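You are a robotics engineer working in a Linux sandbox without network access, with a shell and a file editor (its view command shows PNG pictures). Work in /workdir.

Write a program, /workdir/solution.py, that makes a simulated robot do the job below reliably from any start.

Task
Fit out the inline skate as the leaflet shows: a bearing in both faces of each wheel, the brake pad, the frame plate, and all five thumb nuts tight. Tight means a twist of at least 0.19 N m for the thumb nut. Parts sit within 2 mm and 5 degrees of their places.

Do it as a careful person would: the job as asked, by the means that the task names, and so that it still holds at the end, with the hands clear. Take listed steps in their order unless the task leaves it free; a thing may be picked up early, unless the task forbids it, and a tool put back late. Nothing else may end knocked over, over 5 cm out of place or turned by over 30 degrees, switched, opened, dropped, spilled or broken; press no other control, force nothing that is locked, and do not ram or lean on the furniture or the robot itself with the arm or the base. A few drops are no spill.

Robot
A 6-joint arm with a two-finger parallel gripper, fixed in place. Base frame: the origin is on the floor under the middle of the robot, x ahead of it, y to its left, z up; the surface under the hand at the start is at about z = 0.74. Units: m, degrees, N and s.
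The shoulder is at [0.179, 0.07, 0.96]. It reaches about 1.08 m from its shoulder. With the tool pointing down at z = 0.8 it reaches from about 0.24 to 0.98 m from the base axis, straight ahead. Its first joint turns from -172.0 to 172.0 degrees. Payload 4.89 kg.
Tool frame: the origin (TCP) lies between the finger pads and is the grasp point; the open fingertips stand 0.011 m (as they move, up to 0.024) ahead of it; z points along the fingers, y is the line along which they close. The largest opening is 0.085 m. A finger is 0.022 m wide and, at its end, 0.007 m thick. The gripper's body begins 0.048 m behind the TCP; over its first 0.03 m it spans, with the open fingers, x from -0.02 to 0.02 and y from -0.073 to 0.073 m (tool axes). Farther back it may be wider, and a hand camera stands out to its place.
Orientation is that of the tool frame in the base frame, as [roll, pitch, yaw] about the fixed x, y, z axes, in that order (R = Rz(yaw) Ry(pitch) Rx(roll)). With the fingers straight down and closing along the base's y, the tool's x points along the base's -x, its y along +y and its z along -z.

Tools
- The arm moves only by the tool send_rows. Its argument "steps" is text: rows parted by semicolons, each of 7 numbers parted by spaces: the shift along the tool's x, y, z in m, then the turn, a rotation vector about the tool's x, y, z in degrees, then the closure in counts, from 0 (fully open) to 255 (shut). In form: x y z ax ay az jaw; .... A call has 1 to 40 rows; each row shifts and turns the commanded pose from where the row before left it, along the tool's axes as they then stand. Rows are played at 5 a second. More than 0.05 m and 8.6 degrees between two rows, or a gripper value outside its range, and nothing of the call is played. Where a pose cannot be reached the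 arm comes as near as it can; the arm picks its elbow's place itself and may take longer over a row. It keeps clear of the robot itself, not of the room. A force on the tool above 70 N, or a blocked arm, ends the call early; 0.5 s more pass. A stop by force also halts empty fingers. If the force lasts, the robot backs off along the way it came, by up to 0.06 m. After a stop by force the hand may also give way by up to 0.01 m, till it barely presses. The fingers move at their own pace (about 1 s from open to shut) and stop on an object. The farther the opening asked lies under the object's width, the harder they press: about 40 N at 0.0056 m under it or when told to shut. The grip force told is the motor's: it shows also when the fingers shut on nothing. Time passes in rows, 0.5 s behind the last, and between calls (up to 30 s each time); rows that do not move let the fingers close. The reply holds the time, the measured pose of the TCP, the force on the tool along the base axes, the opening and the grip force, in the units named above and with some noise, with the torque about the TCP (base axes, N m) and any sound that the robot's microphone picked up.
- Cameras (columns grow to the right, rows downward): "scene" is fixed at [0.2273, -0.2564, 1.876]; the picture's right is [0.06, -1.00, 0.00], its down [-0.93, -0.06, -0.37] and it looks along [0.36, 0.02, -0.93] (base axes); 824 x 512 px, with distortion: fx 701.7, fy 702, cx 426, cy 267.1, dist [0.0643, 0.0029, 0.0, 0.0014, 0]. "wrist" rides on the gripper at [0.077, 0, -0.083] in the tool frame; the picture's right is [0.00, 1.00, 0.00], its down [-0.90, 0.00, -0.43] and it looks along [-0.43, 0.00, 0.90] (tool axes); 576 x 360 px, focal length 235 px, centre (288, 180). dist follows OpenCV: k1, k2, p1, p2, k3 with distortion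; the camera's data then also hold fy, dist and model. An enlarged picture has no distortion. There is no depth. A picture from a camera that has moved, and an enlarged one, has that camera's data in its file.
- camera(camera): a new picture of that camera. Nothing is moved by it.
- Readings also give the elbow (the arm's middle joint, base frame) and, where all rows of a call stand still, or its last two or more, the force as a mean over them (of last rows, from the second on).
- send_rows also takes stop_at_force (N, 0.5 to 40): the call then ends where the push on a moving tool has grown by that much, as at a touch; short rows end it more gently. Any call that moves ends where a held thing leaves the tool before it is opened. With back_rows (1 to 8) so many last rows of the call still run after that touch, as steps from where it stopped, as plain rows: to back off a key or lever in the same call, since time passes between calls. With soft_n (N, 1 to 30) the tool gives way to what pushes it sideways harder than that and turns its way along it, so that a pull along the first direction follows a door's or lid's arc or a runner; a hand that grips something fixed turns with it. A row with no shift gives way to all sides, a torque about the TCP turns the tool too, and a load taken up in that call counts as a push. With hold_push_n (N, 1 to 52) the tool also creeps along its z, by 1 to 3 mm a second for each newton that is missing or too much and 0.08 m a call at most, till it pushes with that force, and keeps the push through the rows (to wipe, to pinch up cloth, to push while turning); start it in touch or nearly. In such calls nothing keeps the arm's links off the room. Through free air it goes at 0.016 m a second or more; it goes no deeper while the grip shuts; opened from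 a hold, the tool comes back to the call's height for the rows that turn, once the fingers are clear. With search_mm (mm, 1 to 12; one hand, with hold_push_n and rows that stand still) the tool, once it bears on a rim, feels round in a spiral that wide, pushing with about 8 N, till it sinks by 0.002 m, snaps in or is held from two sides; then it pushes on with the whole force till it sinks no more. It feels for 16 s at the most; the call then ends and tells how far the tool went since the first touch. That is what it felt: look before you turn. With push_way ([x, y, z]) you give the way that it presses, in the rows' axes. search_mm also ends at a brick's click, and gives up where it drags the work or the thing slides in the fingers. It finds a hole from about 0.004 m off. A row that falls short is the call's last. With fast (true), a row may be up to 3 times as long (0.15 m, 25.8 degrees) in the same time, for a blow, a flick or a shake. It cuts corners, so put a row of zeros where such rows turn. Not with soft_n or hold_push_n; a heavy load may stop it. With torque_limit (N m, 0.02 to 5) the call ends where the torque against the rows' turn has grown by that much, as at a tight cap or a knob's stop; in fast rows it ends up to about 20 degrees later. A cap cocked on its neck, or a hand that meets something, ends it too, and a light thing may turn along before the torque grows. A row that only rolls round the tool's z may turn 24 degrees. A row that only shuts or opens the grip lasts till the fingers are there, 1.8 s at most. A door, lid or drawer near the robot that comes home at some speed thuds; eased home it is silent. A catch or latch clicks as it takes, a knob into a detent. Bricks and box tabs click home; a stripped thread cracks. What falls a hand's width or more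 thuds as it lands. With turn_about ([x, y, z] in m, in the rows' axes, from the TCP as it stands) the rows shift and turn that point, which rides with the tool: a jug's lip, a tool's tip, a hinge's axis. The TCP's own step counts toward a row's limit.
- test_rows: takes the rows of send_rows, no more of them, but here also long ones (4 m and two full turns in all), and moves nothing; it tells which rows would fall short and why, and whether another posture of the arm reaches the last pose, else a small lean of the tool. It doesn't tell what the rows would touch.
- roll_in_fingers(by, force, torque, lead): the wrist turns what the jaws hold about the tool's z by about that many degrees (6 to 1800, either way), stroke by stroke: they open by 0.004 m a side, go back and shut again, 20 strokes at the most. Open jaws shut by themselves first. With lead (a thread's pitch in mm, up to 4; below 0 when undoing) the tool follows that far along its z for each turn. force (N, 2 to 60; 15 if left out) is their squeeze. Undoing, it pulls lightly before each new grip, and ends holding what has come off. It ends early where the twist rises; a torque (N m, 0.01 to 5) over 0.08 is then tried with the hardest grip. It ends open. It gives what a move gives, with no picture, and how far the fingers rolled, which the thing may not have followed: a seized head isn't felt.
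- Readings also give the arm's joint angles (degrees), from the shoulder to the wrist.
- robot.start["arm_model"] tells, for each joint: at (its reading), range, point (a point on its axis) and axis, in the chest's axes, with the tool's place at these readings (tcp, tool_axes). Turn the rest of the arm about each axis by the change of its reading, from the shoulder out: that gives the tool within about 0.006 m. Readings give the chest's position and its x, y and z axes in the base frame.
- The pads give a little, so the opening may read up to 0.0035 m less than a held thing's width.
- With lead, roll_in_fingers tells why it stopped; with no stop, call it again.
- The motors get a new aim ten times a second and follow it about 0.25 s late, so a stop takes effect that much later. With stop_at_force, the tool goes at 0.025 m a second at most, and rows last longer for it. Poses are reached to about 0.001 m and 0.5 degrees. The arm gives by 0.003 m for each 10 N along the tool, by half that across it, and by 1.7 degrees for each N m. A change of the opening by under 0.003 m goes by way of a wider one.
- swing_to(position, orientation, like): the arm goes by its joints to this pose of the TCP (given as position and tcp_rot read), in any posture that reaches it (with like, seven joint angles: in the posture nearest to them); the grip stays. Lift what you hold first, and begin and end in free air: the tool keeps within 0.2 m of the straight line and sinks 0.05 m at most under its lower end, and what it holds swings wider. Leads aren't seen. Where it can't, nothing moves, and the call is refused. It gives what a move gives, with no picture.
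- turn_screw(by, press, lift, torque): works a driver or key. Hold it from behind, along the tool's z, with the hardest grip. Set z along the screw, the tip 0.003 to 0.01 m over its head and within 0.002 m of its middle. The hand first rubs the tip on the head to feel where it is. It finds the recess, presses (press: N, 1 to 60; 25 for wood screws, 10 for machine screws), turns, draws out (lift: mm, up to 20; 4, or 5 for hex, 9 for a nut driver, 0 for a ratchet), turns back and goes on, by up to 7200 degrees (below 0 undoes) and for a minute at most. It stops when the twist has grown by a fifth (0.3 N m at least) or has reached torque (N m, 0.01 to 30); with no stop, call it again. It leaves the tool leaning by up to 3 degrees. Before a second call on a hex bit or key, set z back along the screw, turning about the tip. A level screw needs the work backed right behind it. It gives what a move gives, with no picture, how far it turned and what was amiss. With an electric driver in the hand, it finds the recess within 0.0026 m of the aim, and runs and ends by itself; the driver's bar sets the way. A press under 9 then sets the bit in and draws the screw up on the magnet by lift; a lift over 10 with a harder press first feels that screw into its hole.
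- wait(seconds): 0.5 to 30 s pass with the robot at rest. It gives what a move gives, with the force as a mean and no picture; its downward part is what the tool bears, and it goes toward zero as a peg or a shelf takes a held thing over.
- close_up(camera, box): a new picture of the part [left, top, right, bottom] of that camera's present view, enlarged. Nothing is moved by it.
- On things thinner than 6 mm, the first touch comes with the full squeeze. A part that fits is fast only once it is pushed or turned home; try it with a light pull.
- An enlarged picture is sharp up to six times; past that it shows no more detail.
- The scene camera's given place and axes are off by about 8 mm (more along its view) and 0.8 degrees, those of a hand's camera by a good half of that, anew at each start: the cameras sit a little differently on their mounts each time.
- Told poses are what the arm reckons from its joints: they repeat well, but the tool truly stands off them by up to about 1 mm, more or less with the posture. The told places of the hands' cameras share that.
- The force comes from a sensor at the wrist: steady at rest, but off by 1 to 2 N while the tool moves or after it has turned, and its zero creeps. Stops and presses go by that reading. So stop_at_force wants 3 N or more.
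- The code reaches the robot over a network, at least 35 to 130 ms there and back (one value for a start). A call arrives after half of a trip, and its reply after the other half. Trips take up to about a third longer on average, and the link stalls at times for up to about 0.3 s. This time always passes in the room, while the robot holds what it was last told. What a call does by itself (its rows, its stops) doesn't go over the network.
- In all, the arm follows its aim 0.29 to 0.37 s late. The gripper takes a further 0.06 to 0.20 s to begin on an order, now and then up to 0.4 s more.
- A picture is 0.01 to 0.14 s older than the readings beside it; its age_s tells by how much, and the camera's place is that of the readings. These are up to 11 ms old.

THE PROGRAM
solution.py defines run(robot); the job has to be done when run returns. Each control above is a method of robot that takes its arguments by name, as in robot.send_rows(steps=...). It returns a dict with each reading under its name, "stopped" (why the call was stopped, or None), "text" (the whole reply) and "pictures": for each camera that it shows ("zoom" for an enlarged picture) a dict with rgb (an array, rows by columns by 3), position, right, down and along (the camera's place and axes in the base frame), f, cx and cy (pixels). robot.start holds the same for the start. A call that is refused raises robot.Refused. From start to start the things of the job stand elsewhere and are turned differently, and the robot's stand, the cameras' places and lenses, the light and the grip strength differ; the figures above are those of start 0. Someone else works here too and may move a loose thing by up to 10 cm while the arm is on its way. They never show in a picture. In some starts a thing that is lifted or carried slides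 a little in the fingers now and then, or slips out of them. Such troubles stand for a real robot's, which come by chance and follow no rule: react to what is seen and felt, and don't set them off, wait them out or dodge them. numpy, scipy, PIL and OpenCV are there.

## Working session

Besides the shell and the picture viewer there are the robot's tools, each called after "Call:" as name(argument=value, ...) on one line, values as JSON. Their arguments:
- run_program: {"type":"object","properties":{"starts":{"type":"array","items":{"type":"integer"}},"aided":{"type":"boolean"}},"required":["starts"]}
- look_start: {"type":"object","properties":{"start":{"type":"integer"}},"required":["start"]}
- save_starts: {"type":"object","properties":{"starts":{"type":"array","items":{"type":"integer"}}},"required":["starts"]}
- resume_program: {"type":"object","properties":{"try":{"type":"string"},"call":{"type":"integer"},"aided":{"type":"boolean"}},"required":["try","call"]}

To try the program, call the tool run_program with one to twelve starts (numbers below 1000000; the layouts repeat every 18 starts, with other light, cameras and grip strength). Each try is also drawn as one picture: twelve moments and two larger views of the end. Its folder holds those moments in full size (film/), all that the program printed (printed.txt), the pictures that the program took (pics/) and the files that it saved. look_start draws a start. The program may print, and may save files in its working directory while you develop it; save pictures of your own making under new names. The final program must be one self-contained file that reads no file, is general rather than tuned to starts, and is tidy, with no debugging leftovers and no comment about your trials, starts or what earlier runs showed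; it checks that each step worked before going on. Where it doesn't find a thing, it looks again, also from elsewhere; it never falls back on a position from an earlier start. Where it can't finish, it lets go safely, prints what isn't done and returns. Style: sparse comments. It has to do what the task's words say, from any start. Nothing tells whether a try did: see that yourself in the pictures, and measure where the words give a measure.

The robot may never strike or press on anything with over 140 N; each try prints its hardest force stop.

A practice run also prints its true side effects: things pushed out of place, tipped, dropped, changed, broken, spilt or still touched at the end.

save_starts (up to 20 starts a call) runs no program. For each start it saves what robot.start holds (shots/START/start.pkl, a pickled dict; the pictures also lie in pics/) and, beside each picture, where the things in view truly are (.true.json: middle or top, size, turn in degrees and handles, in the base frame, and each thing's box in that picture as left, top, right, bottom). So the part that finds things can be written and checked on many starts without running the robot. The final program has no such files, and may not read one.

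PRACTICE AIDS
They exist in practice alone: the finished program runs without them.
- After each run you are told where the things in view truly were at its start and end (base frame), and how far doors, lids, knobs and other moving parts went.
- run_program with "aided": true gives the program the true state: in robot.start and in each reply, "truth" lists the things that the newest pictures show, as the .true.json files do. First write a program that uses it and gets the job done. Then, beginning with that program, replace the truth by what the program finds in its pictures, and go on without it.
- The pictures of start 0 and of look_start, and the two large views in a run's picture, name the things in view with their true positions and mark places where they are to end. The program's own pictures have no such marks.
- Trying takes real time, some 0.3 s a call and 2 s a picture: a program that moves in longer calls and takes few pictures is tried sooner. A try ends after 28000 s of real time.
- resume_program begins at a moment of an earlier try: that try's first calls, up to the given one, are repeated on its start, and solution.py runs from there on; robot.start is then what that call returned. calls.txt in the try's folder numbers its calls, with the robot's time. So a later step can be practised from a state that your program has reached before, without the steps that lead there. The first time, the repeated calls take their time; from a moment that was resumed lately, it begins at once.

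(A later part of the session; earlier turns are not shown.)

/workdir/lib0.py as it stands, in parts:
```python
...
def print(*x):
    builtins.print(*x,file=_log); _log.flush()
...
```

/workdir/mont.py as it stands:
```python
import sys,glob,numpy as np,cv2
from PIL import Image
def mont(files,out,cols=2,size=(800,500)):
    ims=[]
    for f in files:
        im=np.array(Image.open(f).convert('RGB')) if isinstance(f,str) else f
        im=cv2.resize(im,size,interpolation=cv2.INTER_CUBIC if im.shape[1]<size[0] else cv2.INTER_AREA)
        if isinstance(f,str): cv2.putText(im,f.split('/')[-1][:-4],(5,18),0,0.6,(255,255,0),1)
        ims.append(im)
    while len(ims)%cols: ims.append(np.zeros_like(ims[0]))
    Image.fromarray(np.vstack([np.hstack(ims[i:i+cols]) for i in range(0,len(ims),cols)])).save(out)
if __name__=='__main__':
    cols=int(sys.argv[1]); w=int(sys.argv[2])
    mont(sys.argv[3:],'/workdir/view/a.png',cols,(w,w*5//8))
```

Call:
run_program(starts=[0,1,2,3,4,5,6,7,8])

```text
start 0: the program ran to its end; ended at 13 s after 9 calls; force stops 0; side effects: none; picture: runs/014_start0/film.png
truly, at the start (base frame, m): ball bearing middle [0.541, -0.04, 0.76], turned -82.0 degrees; ball bearing middle [0.549, -0.096, 0.76], turned -82.0 degrees; ball bearing middle [0.596, -0.033, 0.76], turned -82.0 degrees; ball bearing middle [0.604, -0.088, 0.76], turned -82.0 degrees; ball bearing middle [0.652, -0.025, 0.76], turned -82.0 degrees; ball bearing middle [0.66, -0.08, 0.76], turned -82.0 degrees; ball bearing middle [0.707, -0.017, 0.76], turned -82.0 degrees; ball bearing middle [0.715, -0.073, 0.76], turned -82.0 degrees; skate wheel middle [0.851, 0.171, 0.751], turned -152.0 degrees; skate wheel middle [0.58, 0.171, 0.751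], turned 70.0 degrees; skate wheel middle [0.67, 0.071, 0.751], turned -60.0 degrees; skate wheel middle [0.701, 0.162, 0.751], turned -7.0 degrees; brake pad middle [0.492, -0.468, 0.751], turned 2.0 degrees; outer frame plate middle [0.778, -0.58, 0.755], turned 14.0 degrees; thumb nut middle [0.507, -0.371, 0.747], turned -39.0 degrees; thumb nut middle [0.84, -0.677, 0.747], turned 168.0 degrees
truly, at the end (base frame, m): ball bearing middle [0.541, -0.04, 0.76], turned -82.0 degrees; ball bearing middle [0.549, -0.096, 0.76], turned -82.0 degrees; ball bearing middle [0.596, -0.033, 0.76], turned -82.0 degrees; ball bearing middle [0.604, -0.088, 0.76], turned -82.0 degrees; ball bearing middle [0.652, -0.025, 0.76], turned -82.0 degrees; ball bearing middle [0.66, -0.08, 0.76], turned -82.0 degrees; ball bearing middle [0.707, -0.017, 0.76], turned -82.0 degrees; ball bearing middle [0.715, -0.073, 0.76], turned -82.0 degrees; skate wheel middle [0.851, 0.171, 0.751], turned -152.0 degrees; skate wheel middle [0.58, 0.171, 0.751], turned 70.0 degrees; skate wheel middle [0.67, 0.071, 0.751], turned -60.0 degrees; skate wheel middle [0.701, 0.162, 0.751], turned -7.0 degrees; brake pad middle [0.492, -0.468, 0.751], turned 2.0 degrees; outer frame plate middle [0.778, -0.58, 0.755], turned 14.0 degrees; thumb nut middle [0.507, -0.371, 0.747], turned -39.0 degrees; thumb nut middle [0.84, -0.677, 0.747], turned 168.0 degrees

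start 1: the program ran to its end; ended at 11 s after 9 calls; force stops 0; side effects: none; picture: runs/014_start1/film.png
truly, at the start (base frame, m): ball bearing middle [0.562, 0.064, 0.76], turned -89.0 degrees; ball bearing middle [0.563, 0.008, 0.76], turned -89.0 degrees; ball bearing middle [0.618, 0.065, 0.76], turned -89.0 degrees; ball bearing middle [0.619, 0.009, 0.76], turned -89.0 degrees; ball bearing middle [0.674, 0.066, 0.76], turned -89.0 degrees; ball bearing middle [0.675, 0.01, 0.76], turned -89.0 degrees; ball bearing middle [0.73, 0.067, 0.76], turned -89.0 degrees; ball bearing middle [0.731, 0.011, 0.76], turned -89.0 degrees; skate wheel middle [0.518, 0.142, 0.751], turned -90.0 degrees; skate wheel middle [0.596, 0.229, 0.751], turned -89.0 degrees; skate wheel middle [0.679, 0.217, 0.751], turned 98.0 degrees; skate wheel middle [0.777, 0.272, 0.751], turned -120.0 degrees; brake pad middle [0.832, -0.499, 0.751], turned -67.0 degrees; outer frame plate middle [0.673, -0.425, 0.755], turned 4.0 degrees; thumb nut middle [0.719, -0.579, 0.747], turned -93.0 degrees; thumb nut middle [0.852, -0.572, 0.747], turned 63.0 degrees
truly, at the end (base frame, m): ball bearing middle [0.562, 0.064, 0.76], turned -89.0 degrees; ball bearing middle [0.563, 0.008, 0.76], turned -89.0 degrees; ball bearing middle [0.618, 0.065, 0.76], turned -89.0 degrees; ball bearing middle [0.619, 0.009, 0.76], turned -89.0 degrees; ball bearing middle [0.674, 0.066, 0.76], turned -89.0 degrees; ball bearing middle [0.675, 0.01, 0.76], turned -89.0 degrees; ball bearing middle [0.73, 0.067, 0.76], turned -89.0 degrees; ball bearing middle [0.731, 0.011, 0.76], turned -89.0 degrees; skate wheel middle [0.518, 0.142, 0.751], turned -90.0 degrees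; skate wheel middle [0.596, 0.229, 0.751], turned -89.0 degrees; skate wheel middle [0.679, 0.217, 0.751], turned 98.0 degrees; skate wheel middle [0.777, 0.272, 0.751], turned -120.0 degrees; brake pad middle [0.832, -0.499, 0.751], turned -67.0 degrees; outer frame plate middle [0.673, -0.425, 0.755], turned 4.0 degrees; thumb nut middle [0.719, -0.579, 0.747], turned -93.0 degrees; thumb nut middle [0.852, -0.572, 0.747], turned 63.0 degrees

start 2: the program ran to its end; ended at 13 s after 9 calls; force stops 0; side effects: none; picture: runs/014_start2/film.png
truly, at the start (base frame, m): ball bearing middle [0.566, 0.181, 0.76], turned -79.0 degrees; ball bearing middle [0.577, 0.126, 0.76], turned -79.0 degrees; ball bearing middle [0.621, 0.191, 0.76], turned -79.0 degrees; ball bearing middle [0.632, 0.136, 0.76], turned -79.0 degrees; ball bearing middle [0.676, 0.202, 0.76], turned -79.0 degrees; ball bearing middle [0.687, 0.147, 0.76], turned -79.0 degrees; ball bearing middle [0.731, 0.212, 0.76], turned -79.0 degrees; ball bearing middle [0.742, 0.157, 0.76], turned -79.0 degrees; skate wheel middle [0.5, 0.317, 0.751], turned 96.0 degrees; skate wheel middle [0.614, 0.35, 0.751], turned -78.0 degrees; skate wheel middle [0.705, 0.332, 0.751], turned -43.0 degrees; skate wheel middle [0.876, 0.307, 0.751], turned 89.0 degrees; brake pad middle [0.737, -0.519, 0.751], turned 20.0 degrees; outer frame plate middle [0.636, -0.328, 0.755], turned -5.0 degrees; thumb nut middle [0.509, -0.184, 0.747], turned -37.0 degrees; thumb nut middle [0.592, -0.452, 0.747], turned -48.0 degrees
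truly, at the end (base frame, m): ball bearing middle [0.566, 0.181, 0.76], turned -79.0 degrees; ball bearing middle [0.577, 0.126, 0.76], turned -79.0 degrees; ball bearing middle [0.621, 0.191, 0.76], turned -79.0 degrees; ball bearing middle [0.632, 0.136, 0.76], turned -79.0 degrees; ball bearing middle [0.676, 0.202, 0.76], turned -79.0 degrees; ball bearing middle [0.687, 0.147, 0.76], turned -79.0 degrees; ball bearing middle [0.731, 0.212, 0.76], turned -79.0 degrees; ball bearing middle [0.742, 0.157, 0.76], turned -79.0 degrees; skate wheel middle [0.5, 0.317, 0.751], turned 96.0 degrees; skate wheel middle [0.614, 0.35, 0.751], turned -78.0 degrees; skate wheel middle [0.705, 0.332, 0.751], turned -43.0 degrees; skate wheel middle [0.876, 0.307, 0.751], turned 89.0 degrees; brake pad middle [0.737, -0.519, 0.751], turned 20.0 degrees; outer frame plate middle [0.636, -0.328, 0.755], turned -5.0 degrees; thumb nut middle [0.509, -0.184, 0.747], turned -37.0 degrees; thumb nut middle [0.592, -0.452, 0.747], turned -48.0 degrees

start 3: the program ran to its end; ended at 12 s after 9 calls; force stops 0; side effects: none; picture: runs/014_start3/film.png
truly, at the start (base frame, m): ball bearing middle [0.516, 0.133, 0.76], turned -90.0 degrees; ball bearing middle [0.516, 0.077, 0.76], turned -90.0 degrees; ball bearing middle [0.572, 0.133, 0.76], turned -90.0 degrees; ball bearing middle [0.572, 0.077, 0.76], turned -90.0 degrees; ball bearing middle [0.628, 0.133, 0.76], turned -90.0 degrees; ball bearing middle [0.628, 0.077, 0.76], turned -90.0 degrees; ball bearing middle [0.684, 0.133, 0.76], turned -90.0 degrees; ball bearing middle [0.684, 0.077, 0.76], turned -90.0 degrees; skate wheel middle [0.566, 0.307, 0.751], turned 16.0 degrees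; skate wheel middle [0.431, 0.033, 0.751], turned 126.0 degrees; skate wheel middle [0.653, 0.218, 0.751], turned -14.0 degrees; skate wheel middle [0.816, 0.235, 0.751], turned -98.0 degrees; brake pad middle [0.455, -0.226, 0.751], turned -2.0 degrees; outer frame plate middle [0.6, -0.405, 0.755], turned 0.0 degrees; thumb nut middle [0.67, -0.608, 0.747], turned 49.0 degrees; thumb nut middle [0.484, -0.326, 0.747], turned 109.0 degrees
truly, at the end (base frame, m): ball bearing middle [0.516, 0.133, 0.76], turned -90.0 degrees; ball bearing middle [0.516, 0.077, 0.76], turned -90.0 degrees; ball bearing middle [0.572, 0.133, 0.76], turned -90.0 degrees; ball bearing middle [0.572, 0.077, 0.76], turned -90.0 degrees; ball bearing middle [0.628, 0.133, 0.76], turned -90.0 degrees; ball bearing middle [0.628, 0.077, 0.76], turned -90.0 degrees; ball bearing middle [0.684, 0.133, 0.76], turned -90.0 degrees; ball bearing middle [0.684, 0.077, 0.76], turned -90.0 degrees; skate wheel middle [0.566, 0.307, 0.751], turned 16.0 degrees; skate wheel middle [0.431, 0.033, 0.751], turned 126.0 degrees; skate wheel middle [0.653, 0.218, 0.751], turned -14.0 degrees; skate wheel middle [0.816, 0.235, 0.751], turned -98.0 degrees; brake pad middle [0.455, -0.226, 0.751], turned -2.0 degrees; outer frame plate middle [0.6, -0.405, 0.755], turned 0.0 degrees; thumb nut middle [0.67, -0.608, 0.747], turned 49.0 degrees; thumb nut middle [0.484, -0.326, 0.747], turned 109.0 degrees

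start 4: the program ran to its end; ended at 12 s after 9 calls; force stops 0; side effects: none; picture: runs/014_start4/film.png
truly, at the start (base frame, m): ball bearing middle [0.619, 0.166, 0.76], turned -92.0 degrees; ball bearing middle [0.617, 0.11, 0.76], turned -92.0 degrees; ball bearing middle [0.675, 0.164, 0.76], turned -92.0 degrees; ball bearing middle [0.673, 0.108, 0.76], turned -92.0 degrees; ball bearing middle [0.73, 0.162, 0.76], turned -92.0 degrees; ball bearing middle [0.729, 0.106, 0.76], turned -92.0 degrees; ball bearing middle [0.786, 0.161, 0.76], turned -92.0 degrees; ball bearing middle [0.785, 0.105, 0.76], turned -92.0 degrees; skate wheel middle [0.587, 0.258, 0.751], turned 174.0 degrees; skate wheel middle [0.868, 0.371, 0.751], turned 119.0 degrees; skate wheel middle [0.71, 0.263, 0.751], turned -133.0 degrees; skate wheel middle [0.745, 0.393, 0.751], turned -153.0 degrees; brake pad middle [0.604, -0.191, 0.751], turned -49.0 degrees; outer frame plate middle [0.741, -0.344, 0.755], turned -3.0 degrees; thumb nut middle [0.802, -0.514, 0.747], turned 132.0 degrees; thumb nut middle [0.652, -0.43, 0.747], turned -3.0 degrees
truly, at the end (base frame, m): ball bearing middle [0.619, 0.166, 0.76], turned -92.0 degrees; ball bearing middle [0.617, 0.11, 0.76], turned -92.0 degrees; ball bearing middle [0.675, 0.164, 0.76], turned -92.0 degrees; ball bearing middle [0.673, 0.108, 0.76], turned -92.0 degrees; ball bearing middle [0.73, 0.162, 0.76], turned -92.0 degrees; ball bearing middle [0.729, 0.106, 0.76], turned -92.0 degrees; ball bearing middle [0.786, 0.161, 0.76], turned -92.0 degrees; ball bearing middle [0.785, 0.105, 0.76], turned -92.0 degrees; skate wheel middle [0.587, 0.258, 0.751], turned 174.0 degrees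; skate wheel middle [0.868, 0.371, 0.751], turned 119.0 degrees; skate wheel middle [0.71, 0.263, 0.751], turned -133.0 degrees; skate wheel middle [0.745, 0.393, 0.751], turned -153.0 degrees; brake pad middle [0.604, -0.191, 0.751], turned -49.0 degrees; outer frame plate middle [0.741, -0.344, 0.755], turned -3.0 degrees; thumb nut middle [0.802, -0.514, 0.747], turned 132.0 degrees; thumb nut middle [0.652, -0.43, 0.747], turned -3.0 degrees

start 5: the program ran to its end; ended at 12 s after 9 calls; force stops 0; side effects: none; picture: runs/014_start5/film.png
truly, at the start (base frame, m): ball bearing middle [0.62, 0.046, 0.76], turned -85.0 degrees; ball bearing middle [0.625, -0.01, 0.76], turned -85.0 degrees; ball bearing middle [0.676, 0.051, 0.76], turned -85.0 degrees; ball bearing middle [0.681, -0.004, 0.76], turned -85.0 degrees; ball bearing middle [0.732, 0.056, 0.76], turned -85.0 degrees; ball bearing middle [0.737, 0.001, 0.76], turned -85.0 degrees; ball bearing middle [0.787, 0.062, 0.76], turned -85.0 degrees; ball bearing middle [0.792, 0.006, 0.76], turned -85.0 degrees; skate wheel middle [0.603, 0.197, 0.751], turned -140.0 degrees; skate wheel middle [0.568, -0.124, 0.751], turned -53.0 degrees; skate wheel middle [0.87, 0.242, 0.751], turned 152.0 degrees; skate wheel middle [0.718, 0.163, 0.751], turned -78.0 degrees; brake pad middle [0.849, -0.591, 0.751], turned -75.0 degrees; outer frame plate middle [0.7, -0.505, 0.755], turned 0.0 degrees; thumb nut middle [0.92, -0.487, 0.747], turned -114.0 degrees; thumb nut middle [0.627, -0.621, 0.747], turned 103.0 degrees
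truly, at the end (base frame, m): ball bearing middle [0.625, -0.01, 0.76], turned -85.0 degrees; ball bearing middle [0.681, -0.004, 0.76], turned -85.0 degrees; skate wheel middle [0.568, -0.124, 0.751], turned -53.0 degrees; brake pad middle [0.849, -0.591, 0.751], turned -75.0 degrees; outer frame plate middle [0.7, -0.505, 0.755], turned 0.0 degrees; thumb nut middle [0.92, -0.487, 0.747], turned -114.0 degrees; thumb nut middle [0.627, -0.621, 0.747], turned 103.0 degrees; thumb nut middle [0.556, -0.277, 0.747], turned 159.0 degrees; thumb nut middle [0.54, -0.385, 0.747], turned 172.0 degrees; thumb nut middle [0.77, -0.718, 0.747], turned 0.0 degrees

start 6: the program ran to its end; ended at 13 s after 9 calls; force stops 0; side effects: none; picture: runs/014_start6/film.png
truly, at the start (base frame, m): ball bearing middle [0.638, -0.053, 0.76], turned -134.0 degrees; ball bearing middle [0.599, -0.093, 0.76], turned -134.0 degrees; ball bearing middle [0.679, -0.092, 0.76], turned -134.0 degrees; ball bearing middle [0.64, -0.132, 0.76], turned -134.0 degrees; ball bearing middle [0.719, -0.131, 0.76], turned -134.0 degrees; ball bearing middle [0.68, -0.171, 0.76], turned -134.0 degrees; ball bearing middle [0.759, -0.17, 0.76], turned -134.0 degrees; ball bearing middle [0.72, -0.21, 0.76], turned -134.0 degrees; skate wheel middle [0.716, 0.111, 0.751], turned 114.0 degrees; skate wheel middle [0.783, -0.016, 0.751], turned 83.0 degrees; skate wheel middle [0.556, -0.011, 0.751], turned -5.0 degrees; skate wheel middle [0.903, -0.119, 0.751], turned 24.0 degrees; brake pad middle [0.308, -0.666, 0.751], turned -130.0 degrees; outer frame plate middle [0.318, -0.472, 0.755], turned -44.0 degrees; thumb nut middle [0.283, -0.302, 0.747], turned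 153.0 degrees; thumb nut middle [0.091, -0.601, 0.747], turned -149.0 degrees
truly, at the end (base frame, m): ball bearing middle [0.638, -0.053, 0.76], turned -134.0 degrees; ball bearing middle [0.599, -0.093, 0.76], turned -134.0 degrees; ball bearing middle [0.679, -0.092, 0.76], turned -134.0 degrees; ball bearing middle [0.64, -0.132, 0.76], turned -134.0 degrees; ball bearing middle [0.719, -0.131, 0.76], turned -134.0 degrees; ball bearing middle [0.68, -0.171, 0.76], turned -134.0 degrees; ball bearing middle [0.759, -0.17, 0.76], turned -134.0 degrees; ball bearing middle [0.72, -0.21, 0.76], turned -134.0 degrees; skate wheel middle [0.716, 0.111, 0.751], turned 114.0 degrees; skate wheel middle [0.783, -0.016, 0.751], turned 83.0 degrees; skate wheel middle [0.556, -0.011, 0.751], turned -5.0 degrees; skate wheel middle [0.903, -0.119, 0.751], turned 24.0 degrees; brake pad middle [0.308, -0.666, 0.751], turned -130.0 degrees; outer frame plate middle [0.318, -0.472, 0.755], turned -44.0 degrees; thumb nut middle [0.283, -0.302, 0.747], turned 153.0 degrees; thumb nut middle [0.091, -0.601, 0.747], turned -149.0 degrees

start 7: the program ran to its end; ended at 13 s after 9 calls; force stops 0; side effects: none; picture: runs/014_start7/film.png
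truly, at the start (base frame, m): ball bearing middle [0.526, 0.025, 0.76], turned -92.0 degrees; ball bearing middle [0.524, -0.031, 0.76], turned -92.0 degrees; ball bearing middle [0.582, 0.023, 0.76], turned -92.0 degrees; ball bearing middle [0.579, -0.033, 0.76], turned -92.0 degrees; ball bearing middle [0.638, 0.021, 0.76], turned -92.0 degrees; ball bearing middle [0.635, -0.035, 0.76], turned -92.0 degrees; ball bearing middle [0.694, 0.018, 0.76], turned -92.0 degrees; ball bearing middle [0.691, -0.037, 0.76], turned -92.0 degrees; skate wheel middle [0.582, 0.218, 0.751], turned -180.0 degrees; skate wheel middle [0.757, 0.212, 0.751], turned -111.0 degrees; skate wheel middle [0.708, 0.119, 0.751], turned 149.0 degrees; skate wheel middle [0.853, 0.233, 0.751], turned 98.0 degrees; brake pad middle [0.75, -0.611, 0.751], turned -124.0 degrees; outer frame plate middle [0.613, -0.472, 0.755], turned 2.0 degrees; thumb nut middle [0.493, -0.355, 0.747], turned 115.0 degrees; thumb nut middle [0.534, -0.631, 0.747], turned -1.0 degrees
truly, at the end (base frame, m): ball bearing middle [0.526, 0.025, 0.76], turned -92.0 degrees; ball bearing middle [0.524, -0.031, 0.76], turned -92.0 degrees; ball bearing middle [0.582, 0.023, 0.76], turned -92.0 degrees; ball bearing middle [0.579, -0.033, 0.76], turned -92.0 degrees; ball bearing middle [0.638, 0.021, 0.76], turned -92.0 degrees; ball bearing middle [0.635, -0.035, 0.76], turned -92.0 degrees; ball bearing middle [0.694, 0.018, 0.76], turned -92.0 degrees; ball bearing middle [0.691, -0.037, 0.76], turned -92.0 degrees; skate wheel middle [0.582, 0.218, 0.751], turned -180.0 degrees; skate wheel middle [0.757, 0.212, 0.751], turned -111.0 degrees; skate wheel middle [0.708, 0.119, 0.751], turned 149.0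 degrees; skate wheel middle [0.853, 0.233, 0.751], turned 98.0 degrees; brake pad middle [0.75, -0.611, 0.751], turned -124.0 degrees; outer frame plate middle [0.613, -0.472, 0.755], turned 2.0 degrees; thumb nut middle [0.493, -0.355, 0.747], turned 115.0 degrees; thumb nut middle [0.534, -0.631, 0.747], turned -1.0 degrees

start 8: the program ran to its end; ended at 12 s after 9 calls; force stops 0; side effects: none; picture: runs/014_start8/film.png
truly, at the start (base frame, m): ball bearing middle [0.569, 0.132, 0.76], turned -89.0 degrees; ball bearing middle [0.57, 0.076, 0.76], turned -89.0 degrees; ball bearing middle [0.625, 0.133, 0.76], turned -89.0 degrees; ball bearing middle [0.626, 0.077, 0.76], turned -89.0 degrees; ball bearing middle [0.681, 0.133, 0.76], turned -89.0 degrees; ball bearing middle [0.682, 0.077, 0.76], turned -89.0 degrees; ball bearing middle [0.737, 0.134, 0.76], turned -89.0 degrees; ball bearing middle [0.738, 0.078, 0.76], turned -89.0 degrees; skate wheel middle [0.604, 0.254, 0.751], turned 152.0 degrees; skate wheel middle [0.495, 0.336, 0.751], turned -147.0 degrees; skate wheel middle [0.798, 0.306, 0.751], turned 96.0 degrees; skate wheel middle [0.706, 0.252, 0.751], turned -71.0 degrees; brake pad middle [0.771, -0.587, 0.751], turned 134.0 degrees; outer frame plate middle [0.7, -0.421, 0.755], turned -12.0 degrees; thumb nut middle [0.506, -0.426, 0.747], turned -180.0 degrees; thumb nut middle [0.515, -0.472, 0.747], turned 63.0 degrees
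truly, at the end (base frame, m): skate wheel middle [0.495, 0.336, 0.751], turned -147.0 degrees; brake pad middle [0.771, -0.587, 0.751], turned 134.0 degrees; outer frame plate middle [0.7, -0.421, 0.755], turned -12.0 degrees; thumb nut middle [0.506, -0.426, 0.747], turned -180.0 degrees; thumb nut middle [0.515, -0.472, 0.747], turned 63.0 degrees; thumb nut middle [0.704, -0.331, 0.747], turned -99.0 degrees; thumb nut middle [0.522, -0.666, 0.747], turned -121.0 degrees; thumb nut middle [0.511, -0.581, 0.747], turned 176.0 degrees
```

Call:
run_program(starts=[9,10,11,12,13,14,15,16,17])

```text
start 9: the program ran to its end; ended at 11 s after 9 calls; force stops 0; side effects: none; picture: runs/015_start9/film.png
truly, at the start (base frame, m): ball bearing middle [0.593, 0.198, 0.76], turned -90.0 degrees; ball bearing middle [0.593, 0.142, 0.76], turned -90.0 degrees; ball bearing middle [0.649, 0.198, 0.76], turned -90.0 degrees; ball bearing middle [0.649, 0.142, 0.76], turned -90.0 degrees; ball bearing middle [0.705, 0.198, 0.76], turned -90.0 degrees; ball bearing middle [0.705, 0.142, 0.76], turned -90.0 degrees; ball bearing middle [0.761, 0.198, 0.76], turned -90.0 degrees; ball bearing middle [0.761, 0.142, 0.76], turned -90.0 degrees; skate wheel middle [0.558, 0.297, 0.751], turned 11.0 degrees; skate wheel middle [0.653, 0.394, 0.751], turned 143.0 degrees; skate wheel middle [0.792, 0.321, 0.751], turned 63.0 degrees; skate wheel middle [0.886, 0.358, 0.751], turned -115.0 degrees; brake pad middle [0.585, -0.177, 0.751], turned 118.0 degrees; outer frame plate middle [0.686, -0.389, 0.755], turned -7.0 degrees; thumb nut middle [0.76, -0.569, 0.747], turned 102.0 degrees; thumb nut middle [0.653, -0.559, 0.747], turned -70.0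 degrees
truly, at the end (base frame, m): ball bearing middle [0.593, 0.198, 0.76], turned -90.0 degrees; ball bearing middle [0.593, 0.142, 0.76], turned -90.0 degrees; ball bearing middle [0.649, 0.198, 0.76], turned -90.0 degrees; ball bearing middle [0.649, 0.142, 0.76], turned -90.0 degrees; ball bearing middle [0.705, 0.198, 0.76], turned -90.0 degrees; ball bearing middle [0.705, 0.142, 0.76], turned -90.0 degrees; ball bearing middle [0.761, 0.198, 0.76], turned -90.0 degrees; ball bearing middle [0.761, 0.142, 0.76], turned -90.0 degrees; skate wheel middle [0.558, 0.297, 0.751], turned 11.0 degrees; skate wheel middle [0.653, 0.394, 0.751], turned 143.0 degrees; skate wheel middle [0.792, 0.321, 0.751], turned 63.0 degrees; skate wheel middle [0.886, 0.358, 0.751], turned -115.0 degrees; brake pad middle [0.585, -0.177, 0.751], turned 118.0 degrees; outer frame plate middle [0.686, -0.389, 0.755], turned -7.0 degrees; thumb nut middle [0.76, -0.569, 0.747], turned 102.0 degrees; thumb nut middle [0.653, -0.559, 0.747], turned -70.0 degrees

start 10: the program ran to its end; ended at 12 s after 9 calls; force stops 0; side effects: none; picture: runs/015_start10/film.png
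truly, at the start (base frame, m): ball bearing middle [0.676, 0.186, 0.76], turned -85.0 degrees; ball bearing middle [0.68, 0.13, 0.76], turned -85.0 degrees; ball bearing middle [0.731, 0.191, 0.76], turned -85.0 degrees; ball bearing middle [0.736, 0.135, 0.76], turned -85.0 degrees; ball bearing middle [0.787, 0.195, 0.76], turned -85.0 degrees; ball bearing middle [0.792, 0.14, 0.76], turned -85.0 degrees; ball bearing middle [0.843, 0.2, 0.76], turned -85.0 degrees; ball bearing middle [0.848, 0.144, 0.76], turned -85.0 degrees; skate wheel middle [0.663, 0.387, 0.751], turned 59.0 degrees; skate wheel middle [0.712, 0.29, 0.751], turned -104.0 degrees; skate wheel middle [0.607, 0.289, 0.751], turned 30.0 degrees; skate wheel middle [0.869, 0.358, 0.751], turned 71.0 degrees; brake pad middle [0.785, -0.512, 0.751], turned 158.0 degrees; outer frame plate middle [0.76, -0.345, 0.755], turned -3.0 degrees; thumb nut middle [0.614, -0.192, 0.747], turned -8.0 degrees; thumb nut middle [0.648, -0.474, 0.747], turned 76.0 degrees
truly, at the end (base frame, m): ball bearing middle [0.676, 0.186, 0.76], turned -85.0 degrees; ball bearing middle [0.68, 0.13, 0.76], turned -85.0 degrees; ball bearing middle [0.731, 0.191, 0.76], turned -85.0 degrees; ball bearing middle [0.736, 0.135, 0.76], turned -85.0 degrees; ball bearing middle [0.787, 0.195, 0.76], turned -85.0 degrees; ball bearing middle [0.792, 0.14, 0.76], turned -85.0 degrees; ball bearing middle [0.843, 0.2, 0.76], turned -85.0 degrees; ball bearing middle [0.848, 0.144, 0.76], turned -85.0 degrees; skate wheel middle [0.663, 0.387, 0.751], turned 59.0 degrees; skate wheel middle [0.712, 0.29, 0.751], turned -104.0 degrees; skate wheel middle [0.607, 0.289, 0.751], turned 30.0 degrees; brake pad middle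 [0.785, -0.512, 0.751], turned 158.0 degrees; outer frame plate middle [0.76, -0.345, 0.755], turned -3.0 degrees; thumb nut middle [0.614, -0.192, 0.747], turned -8.0 degrees; thumb nut middle [0.648, -0.474, 0.747], turned 76.0 degrees; thumb nut middle [0.859, -0.515, 0.747], turned 1.0 degrees

start 11: the program ran to its end; ended at 12 s after 9 calls; force stops 0; side effects: none; picture: runs/015_start11/film.png
truly, at the start (base frame, m): ball bearing middle [0.78, -0.103, 0.76], turned -131.0 degrees; ball bearing middle [0.743, -0.145, 0.76], turned -131.0 degrees; ball bearing middle [0.822, -0.139, 0.76], turned -131.0 degrees; ball bearing middle [0.785, -0.182, 0.76], turned -131.0 degrees; ball bearing middle [0.864, -0.176, 0.76], turned -131.0 degrees; ball bearing middle [0.828, -0.218, 0.76], turned -131.0 degrees; ball bearing middle [0.907, -0.212, 0.76], turned -131.0 degrees; ball bearing middle [0.87, -0.255, 0.76], turned -131.0 degrees; skate wheel middle [0.543, -0.275, 0.751], turned -9.0 degrees; skate wheel middle [0.845, 0.037, 0.751], turned 171.0 degrees; skate wheel middle [0.965, 0.028, 0.751], turned 128.0 degrees; skate wheel middle [1.009, -0.078, 0.751], turned -149.0 degrees; brake pad middle [0.544, -0.748, 0.751], turned -169.0 degrees; outer frame plate middle [0.419, -0.516, 0.755], turned -40.0 degrees; thumb nut middle [0.565, -0.619, 0.747], turned 141.0 degrees; thumb nut middle [0.437, -0.34, 0.747], turned 79.0 degrees
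truly, at the end (base frame, m): ball bearing middle [0.78, -0.103, 0.76], turned -131.0 degrees; ball bearing middle [0.743, -0.145, 0.76], turned -131.0 degrees; ball bearing middle [0.822, -0.139, 0.76], turned -131.0 degrees; ball bearing middle [0.785, -0.182, 0.76], turned -131.0 degrees; ball bearing middle [0.864, -0.176, 0.76], turned -131.0 degrees; ball bearing middle [0.828, -0.218, 0.76], turned -131.0 degrees; ball bearing middle [0.907, -0.212, 0.76], turned -131.0 degrees; ball bearing middle [0.87, -0.255, 0.76], turned -131.0 degrees; skate wheel middle [0.543, -0.275, 0.751], turned -9.0 degrees; skate wheel middle [0.845, 0.037, 0.751], turned 171.0 degrees; skate wheel middle [0.965, 0.028, 0.751], turned 128.0 degrees; skate wheel middle [1.009, -0.078, 0.751], turned -149.0 degrees; brake pad middle [0.544, -0.748, 0.751], turned -169.0 degrees; outer frame plate middle [0.419, -0.516, 0.755], turned -40.0 degrees; thumb nut middle [0.565, -0.619, 0.747], turned 141.0 degrees; thumb nut middle [0.437, -0.34, 0.747], turned 79.0 degrees

start 12: the program ran to its end; ended at 12 s after 9 calls; force stops 0; side effects: none; picture: runs/015_start12/film.png
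truly, at the start (base frame, m): ball bearing middle [0.616, -0.017, 0.76], turned -90.0 degrees; ball bearing middle [0.616, -0.073, 0.76], turned -90.0 degrees; ball bearing middle [0.672, -0.017, 0.76], turned -90.0 degrees; ball bearing middle [0.672, -0.073, 0.76], turned -90.0 degrees; ball bearing middle [0.728, -0.017, 0.76], turned -90.0 degrees; ball bearing middle [0.728, -0.073, 0.76], turned -90.0 degrees; ball bearing middle [0.784, -0.017, 0.76], turned -90.0 degrees; ball bearing middle [0.784, -0.073, 0.76], turned -90.0 degrees; skate wheel middle [0.577, 0.191, 0.751], turned 47.0 degrees; skate wheel middle [0.56, -0.19, 0.751], turned -68.0 degrees; skate wheel middle [0.901, 0.108, 0.751], turned -111.0 degrees; skate wheel middle [0.74, 0.069, 0.751], turned -143.0 degrees; brake pad middle [0.643, -0.652, 0.751], turned 5.0 degrees; outer frame plate middle [0.743, -0.535, 0.755], turned -12.0 degrees; thumb nut middle [0.54, -0.665, 0.747], turned -169.0 degrees; thumb nut middle [0.562, -0.373, 0.747], turned 76.0 degrees
truly, at the end (base frame, m): ball bearing middle [0.616, -0.017, 0.76], turned -90.0 degrees; ball bearing middle [0.616, -0.073, 0.76], turned -90.0 degrees; ball bearing middle [0.672, -0.017, 0.76], turned -90.0 degrees; ball bearing middle [0.672, -0.073, 0.76], turned -90.0 degrees; ball bearing middle [0.728, -0.017, 0.76], turned -90.0 degrees; ball bearing middle [0.728, -0.073, 0.76], turned -90.0 degrees; ball bearing middle [0.784, -0.017, 0.76], turned -90.0 degrees; ball bearing middle [0.784, -0.073, 0.76], turned -90.0 degrees; skate wheel middle [0.577, 0.191, 0.751], turned 47.0 degrees; skate wheel middle [0.56, -0.19, 0.751], turned -68.0 degrees; skate wheel middle [0.901, 0.108, 0.751], turned -111.0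 degrees; skate wheel middle [0.74, 0.069, 0.751], turned -143.0 degrees; brake pad middle [0.643, -0.652, 0.751], turned 5.0 degrees; outer frame plate middle [0.743, -0.535, 0.755], turned -12.0 degrees; thumb nut middle [0.54, -0.665, 0.747], turned -169.0 degrees; thumb nut middle [0.562, -0.373, 0.747], turned 76.0 degrees

start 13: the program ran to its end; ended at 12 s after 9 calls; force stops 0; side effects: none; picture: runs/015_start13/film.png
truly, at the start (base frame, m): ball bearing middle [0.541, 0.141, 0.76], turned -91.0 degrees; ball bearing middle [0.54, 0.085, 0.76], turned -91.0 degrees; ball bearing middle [0.597, 0.14, 0.76], turned -91.0 degrees; ball bearing middle [0.596, 0.084, 0.76], turned -91.0 degrees; ball bearing middle [0.653, 0.14, 0.76], turned -91.0 degrees; ball bearing middle [0.652, 0.084, 0.76], turned -91.0 degrees; ball bearing middle [0.709, 0.139, 0.76], turned -91.0 degrees; ball bearing middle [0.708, 0.083, 0.76], turned -91.0 degrees; skate wheel middle [0.591, 0.237, 0.751], turned -148.0 degrees; skate wheel middle [0.513, -0.015, 0.751], turned -91.0 degrees; skate wheel middle [0.583, 0.34, 0.751], turned 31.0 degrees; skate wheel middle [0.734, 0.224, 0.751], turned -170.0 degrees; brake pad middle [0.657, -0.599, 0.751], turned 175.0 degrees; outer frame plate middle [0.675, -0.416, 0.755], turned -3.0 degrees; thumb nut middle [0.489, -0.582, 0.747], turned -47.0 degrees; thumb nut middle [0.871, -0.251, 0.747], turned 47.0 degrees
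truly, at the end (base frame, m): ball bearing middle [0.541, 0.141, 0.76], turned -91.0 degrees; ball bearing middle [0.54, 0.085, 0.76], turned -91.0 degrees; ball bearing middle [0.597, 0.14, 0.76], turned -91.0 degrees; ball bearing middle [0.596, 0.084, 0.76], turned -91.0 degrees; ball bearing middle [0.653, 0.14, 0.76], turned -91.0 degrees; ball bearing middle [0.652, 0.084, 0.76], turned -91.0 degrees; ball bearing middle [0.709, 0.139, 0.76], turned -91.0 degrees; ball bearing middle [0.708, 0.083, 0.76], turned -91.0 degrees; skate wheel middle [0.591, 0.237, 0.751], turned -148.0 degrees; skate wheel middle [0.513, -0.015, 0.751], turned -91.0 degrees; skate wheel middle [0.583, 0.34, 0.751], turned 31.0 degrees; skate wheel middle [0.734, 0.224, 0.751], turned -170.0 degrees; brake pad middle [0.657, -0.599, 0.751], turned 175.0 degrees; outer frame plate middle [0.675, -0.416, 0.755], turned -3.0 degrees; thumb nut middle [0.489, -0.582, 0.747], turned -47.0 degrees; thumb nut middle [0.871, -0.251, 0.747], turned 47.0 degrees

start 14: the program ran to its end; ended at 12 s after 9 calls; force stops 0; side effects: none; picture: runs/015_start14/film.png
truly, at the start (base frame, m): ball bearing middle [0.587, 0.166, 0.76], turned -90.0 degrees; ball bearing middle [0.587, 0.11, 0.76], turned -90.0 degrees; ball bearing middle [0.643, 0.166, 0.76], turned -90.0 degrees; ball bearing middle [0.643, 0.11, 0.76], turned -90.0 degrees; ball bearing middle [0.699, 0.166, 0.76], turned -90.0 degrees; ball bearing middle [0.699, 0.11, 0.76], turned -90.0 degrees; ball bearing middle [0.755, 0.166, 0.76], turned -90.0 degrees; ball bearing middle [0.755, 0.11, 0.76], turned -90.0 degrees; skate wheel middle [0.555, 0.279, 0.751], turned -31.0 degrees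; skate wheel middle [0.72, 0.3, 0.751], turned 47.0 degrees; skate wheel middle [0.56, -0.076, 0.751], turned 169.0 degrees; skate wheel middle [0.856, 0.307, 0.751], turned 64.0 degrees; brake pad middle [0.617, -0.476, 0.751], turned 28.0 degrees; outer frame plate middle [0.728, -0.377, 0.755], turned 8.0 degrees; thumb nut middle [0.779, -0.583, 0.747], turned 36.0 degrees; thumb nut middle [0.568, -0.614, 0.747], turned -104.0 degrees
truly, at the end (base frame, m): ball bearing middle [0.587, 0.166, 0.76], turned -90.0 degrees; ball bearing middle [0.587, 0.11, 0.76], turned -90.0 degrees; ball bearing middle [0.643, 0.166, 0.76], turned -90.0 degrees; ball bearing middle [0.643, 0.11, 0.76], turned -90.0 degrees; ball bearing middle [0.699, 0.166, 0.76], turned -90.0 degrees; ball bearing middle [0.699, 0.11, 0.76], turned -90.0 degrees; ball bearing middle [0.755, 0.166, 0.76], turned -90.0 degrees; ball bearing middle [0.755, 0.11, 0.76], turned -90.0 degrees; skate wheel middle [0.555, 0.279, 0.751], turned -31.0 degrees; skate wheel middle [0.72, 0.3, 0.751], turned 47.0 degrees; skate wheel middle [0.56, -0.076, 0.751], turned 169.0 degrees; skate wheel middle [0.856, 0.307, 0.751], turned 64.0 degrees; brake pad middle [0.617, -0.476, 0.751], turned 28.0 degrees; outer frame plate middle [0.728, -0.377, 0.755], turned 8.0 degrees; thumb nut middle [0.779, -0.583, 0.747], turned 36.0 degrees; thumb nut middle [0.568, -0.614, 0.747], turned -104.0 degrees

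start 15: the program ran to its end; ended at 13 s after 9 calls; force stops 0; side effects: none; picture: runs/015_start15/film.png
truly, at the start (base frame, m): ball bearing middle [0.566, -0.017, 0.76], turned -90.0 degrees; ball bearing middle [0.566, -0.073, 0.76], turned -90.0 degrees; ball bearing middle [0.622, -0.017, 0.76], turned -90.0 degrees; ball bearing middle [0.622, -0.073, 0.76], turned -90.0 degrees; ball bearing middle [0.678, -0.017, 0.76], turned -90.0 degrees; ball bearing middle [0.678, -0.073, 0.76], turned -90.0 degrees; ball bearing middle [0.734, -0.017, 0.76], turned -90.0 degrees; ball bearing middle [0.734, -0.073, 0.76], turned -90.0 degrees; skate wheel middle [0.692, 0.06, 0.751], turned 177.0 degrees; skate wheel middle [0.528, -0.157, 0.751], turned -109.0 degrees; skate wheel middle [0.869, 0.1, 0.751], turned 97.0 degrees; skate wheel middle [0.669, 0.185, 0.751], turned -34.0 degrees; brake pad middle [0.525, -0.498, 0.751], turned 88.0 degrees; outer frame plate middle [0.676, -0.589, 0.755], turned 2.0 degrees; thumb nut middle [0.85, -0.603, 0.747], turned 129.0 degrees; thumb nut middle [0.621, -0.504, 0.747], turned 114.0 degrees
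truly, at the end (base frame, m): ball bearing middle [0.566, -0.017, 0.76], turned -90.0 degrees; ball bearing middle [0.566, -0.073, 0.76], turned -90.0 degrees; ball bearing middle [0.622, -0.017, 0.76], turned -90.0 degrees; ball bearing middle [0.622, -0.073, 0.76], turned -90.0 degrees; ball bearing middle [0.678, -0.017, 0.76], turned -90.0 degrees; ball bearing middle [0.678, -0.073, 0.76], turned -90.0 degrees; ball bearing middle [0.734, -0.017, 0.76], turned -90.0 degrees; ball bearing middle [0.734, -0.073, 0.76], turned -90.0 degrees; skate wheel middle [0.692, 0.06, 0.751], turned 177.0 degrees; skate wheel middle [0.528, -0.157, 0.751], turned -109.0 degrees; skate wheel middle [0.869, 0.1, 0.751], turned 97.0 degrees; skate wheel middle [0.669, 0.185, 0.751], turned -34.0 degrees; brake pad middle [0.525, -0.498, 0.751], turned 88.0 degrees; outer frame plate middle [0.676, -0.589, 0.755], turned 2.0 degrees; thumb nut middle [0.85, -0.603, 0.747], turned 129.0 degrees; thumb nut middle [0.621, -0.504, 0.747], turned 114.0 degrees

start 16: the program ran to its end; ended at 12 s after 9 calls; force stops 0; side effects: none; picture: runs/015_start16/film.png
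truly, at the start (base frame, m): ball bearing middle [0.649, 0.116, 0.76], turned -101.0 degrees; ball bearing middle [0.639, 0.061, 0.76], turned -101.0 degrees; ball bearing middle [0.704, 0.105, 0.76], turned -101.0 degrees; ball bearing middle [0.693, 0.05, 0.76], turned -101.0 degrees; ball bearing middle [0.759, 0.094, 0.76], turned -101.0 degrees; ball bearing middle [0.748, 0.039, 0.76], turned -101.0 degrees; ball bearing middle [0.814, 0.084, 0.76], turned -101.0 degrees; ball bearing middle [0.803, 0.029, 0.76], turned -101.0 degrees; skate wheel middle [0.632, 0.222, 0.751], turned -179.0 degrees; skate wheel middle [0.755, 0.234, 0.751], turned -21.0 degrees; skate wheel middle [0.853, 0.291, 0.751], turned -83.0 degrees; skate wheel middle [0.979, 0.224, 0.751], turned 51.0 degrees; brake pad middle [0.688, -0.617, 0.751], turned 129.0 degrees; outer frame plate middle [0.718, -0.454, 0.755], turned 2.0 degrees; thumb nut middle [0.597, -0.26, 0.747], turned -155.0 degrees; thumb nut middle [0.941, -0.469, 0.747], turned 94.0 degrees
truly, at the end (base frame, m): ball bearing middle [0.649, 0.116, 0.76], turned -101.0 degrees; ball bearing middle [0.639, 0.061, 0.76], turned -101.0 degrees; ball bearing middle [0.704, 0.105, 0.76], turned -101.0 degrees; ball bearing middle [0.693, 0.05, 0.76], turned -101.0 degrees; ball bearing middle [0.759, 0.094, 0.76], turned -101.0 degrees; ball bearing middle [0.748, 0.039, 0.76], turned -101.0 degrees; ball bearing middle [0.814, 0.084, 0.76], turned -101.0 degrees; ball bearing middle [0.803, 0.029, 0.76], turned -101.0 degrees; skate wheel middle [0.632, 0.222, 0.751], turned -179.0 degrees; skate wheel middle [0.755, 0.234, 0.751], turned -21.0 degrees; skate wheel middle [0.853, 0.291, 0.751], turned -83.0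 degrees; skate wheel middle [0.979, 0.224, 0.751], turned 51.0 degrees; brake pad middle [0.688, -0.617, 0.751], turned 129.0 degrees; outer frame plate middle [0.718, -0.454, 0.755], turned 2.0 degrees; thumb nut middle [0.597, -0.26, 0.747], turned -155.0 degrees; thumb nut middle [0.941, -0.469, 0.747], turned 94.0 degrees

start 17: the program ran to its end; ended at 13 s after 9 calls; force stops 0; side effects: none; picture: runs/015_start17/film.png
truly, at the start (base frame, m): ball bearing middle [0.785, -0.04, 0.76], turned -136.0 degrees; ball bearing middle [0.744, -0.079, 0.76], turned -136.0 degrees; ball bearing middle [0.824, -0.08, 0.76], turned -136.0 degrees; ball bearing middle [0.783, -0.119, 0.76], turned -136.0 degrees; ball bearing middle [0.863, -0.12, 0.76], turned -136.0 degrees; ball bearing middle [0.822, -0.159, 0.76], turned -136.0 degrees; ball bearing middle [0.902, -0.161, 0.76], turned -136.0 degrees; ball bearing middle [0.862, -0.2, 0.76], turned -136.0 degrees; skate wheel middle [0.617, -0.08, 0.751], turned 136.0 degrees; skate wheel middle [0.862, 0.143, 0.751], turned 41.0 degrees; skate wheel middle [0.959, -0.002, 0.751], turned 175.0 degrees; skate wheel middle [1.111, -0.18, 0.751], turned -178.0 degrees; brake pad middle [0.47, -0.673, 0.751], turned -133.0 degrees; outer frame plate middle [0.517, -0.552, 0.755], turned -54.0 degrees; thumb nut middle [0.382, -0.349, 0.747], turned 6.0 degrees; thumb nut middle [0.513, -0.431, 0.747], turned -34.0 degrees
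truly, at the end (base frame, m): ball bearing middle [0.785, -0.04, 0.76], turned -136.0 degrees; ball bearing middle [0.744, -0.079, 0.76], turned -136.0 degrees; ball bearing middle [0.824, -0.08, 0.76], turned -136.0 degrees; ball bearing middle [0.783, -0.119, 0.76], turned -136.0 degrees; ball bearing middle [0.863, -0.12, 0.76], turned -136.0 degrees; ball bearing middle [0.822, -0.159, 0.76], turned -136.0 degrees; ball bearing middle [0.902, -0.161, 0.76], turned -136.0 degrees; ball bearing middle [0.862, -0.2, 0.76], turned -136.0 degrees; skate wheel middle [0.617, -0.08, 0.751], turned 136.0 degrees; skate wheel middle [0.862, 0.143, 0.751], turned 41.0 degrees; skate wheel middle [0.959, -0.002, 0.751], turned 175.0 degrees; skate wheel middle [1.111, -0.18, 0.751], turned -178.0 degrees; outer frame plate middle [0.517, -0.552, 0.755], turned -54.0 degrees; thumb nut middle [0.382, -0.349, 0.747], turned 6.0 degrees; thumb nut middle [0.311, -0.443, 0.747], turned 0.0 degrees; thumb nut middle [0.325, -0.362, 0.747], turned 110.0 degrees
```

```bash
cd /workdir; cat > t5.py <<'E'
import pickle,glob,sys,numpy as np
from mont import mont
ims=[]
for s in map(int,sys.argv[1:]):
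    S=pickle.load(open(glob.glob(f'runs/01[45]_start{s}/survey.pkl')[0],'rb'))
    ims+=[c['rgb'] for c in S]
    for c in S: print(s,np.round((np.array(c['reply']['position'])-c['cmd'][0])*1000,1),c['reply']['joint angles'])
mont(ims,'view/a.png',4,(500,312))
E
python3 t5.py 0 6 9 17
```

```text
0 [-0.4 -0.1  0.1] [-76.1, 28.6, 0.0, 48.8, 62.6, 92.9, -10.7]
0 [0.7 0.2 0.5] [-46.1, 28.6, 0.0, 48.8, 62.7, 92.8, -10.7]
0 [0.2 0.1 0.4] [-16.1, 28.7, 0.0, 48.5, 62.4, 92.8, -10.4]
0 [ 1.  -0.1 -0.2] [13.9, 28.6, 0.0, 48.7, 62.8, 92.9, -10.8]
6 [-0.1  0.1 -0.1] [13.9, 28.5, 0.0, 48.9, 62.7, 92.9, -10.8]
6 [-0.2 -0.2  0.1] [-16.1, 28.5, 0.0, 48.9, 62.7, 92.9, -10.8]
6 [-0.3  0.   0. ] [-46.1, 28.6, 0.0, 48.7, 62.6, 92.9, -10.8]
6 [0.2 0.3 0.1] [-76.2, 28.6, 0.0, 48.7, 62.5, 92.7, -10.8]
9 [ 0.3 -0.2 -0.1] [13.9, 28.8, 0.0, 48.4, 62.3, 92.9, -10.8]
9 [-0.1 -0.2  0.1] [-16.1, 28.5, 0.0, 48.8, 62.7, 92.9, -10.7]
9 [ 0.1 -0.2  0.4] [-46.1, 28.6, 0.0, 48.6, 62.5, 92.8, -11.0]
9 [ 0.  -0.3 -0.2] [-76.1, 28.7, 0.0, 48.5, 62.4, 93.0, -11.0]
17 [ 0.   0.3 -0.1] [-76.2, 28.4, 0.0, 49.1, 62.9, 92.7, -10.8]
17 [-0.1  0.1  0.4] [-46.1, 28.5, 0.0, 48.8, 62.7, 92.9, -10.7]
17 [0.4 0.4 0.2] [-16.0, 28.8, 0.0, 48.4, 62.3, 93.1, -10.5]
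17 [-0.1 -0.1  0.2] [13.8, 28.5, 0.0, 48.9, 62.7, 92.8, -10.6]
```

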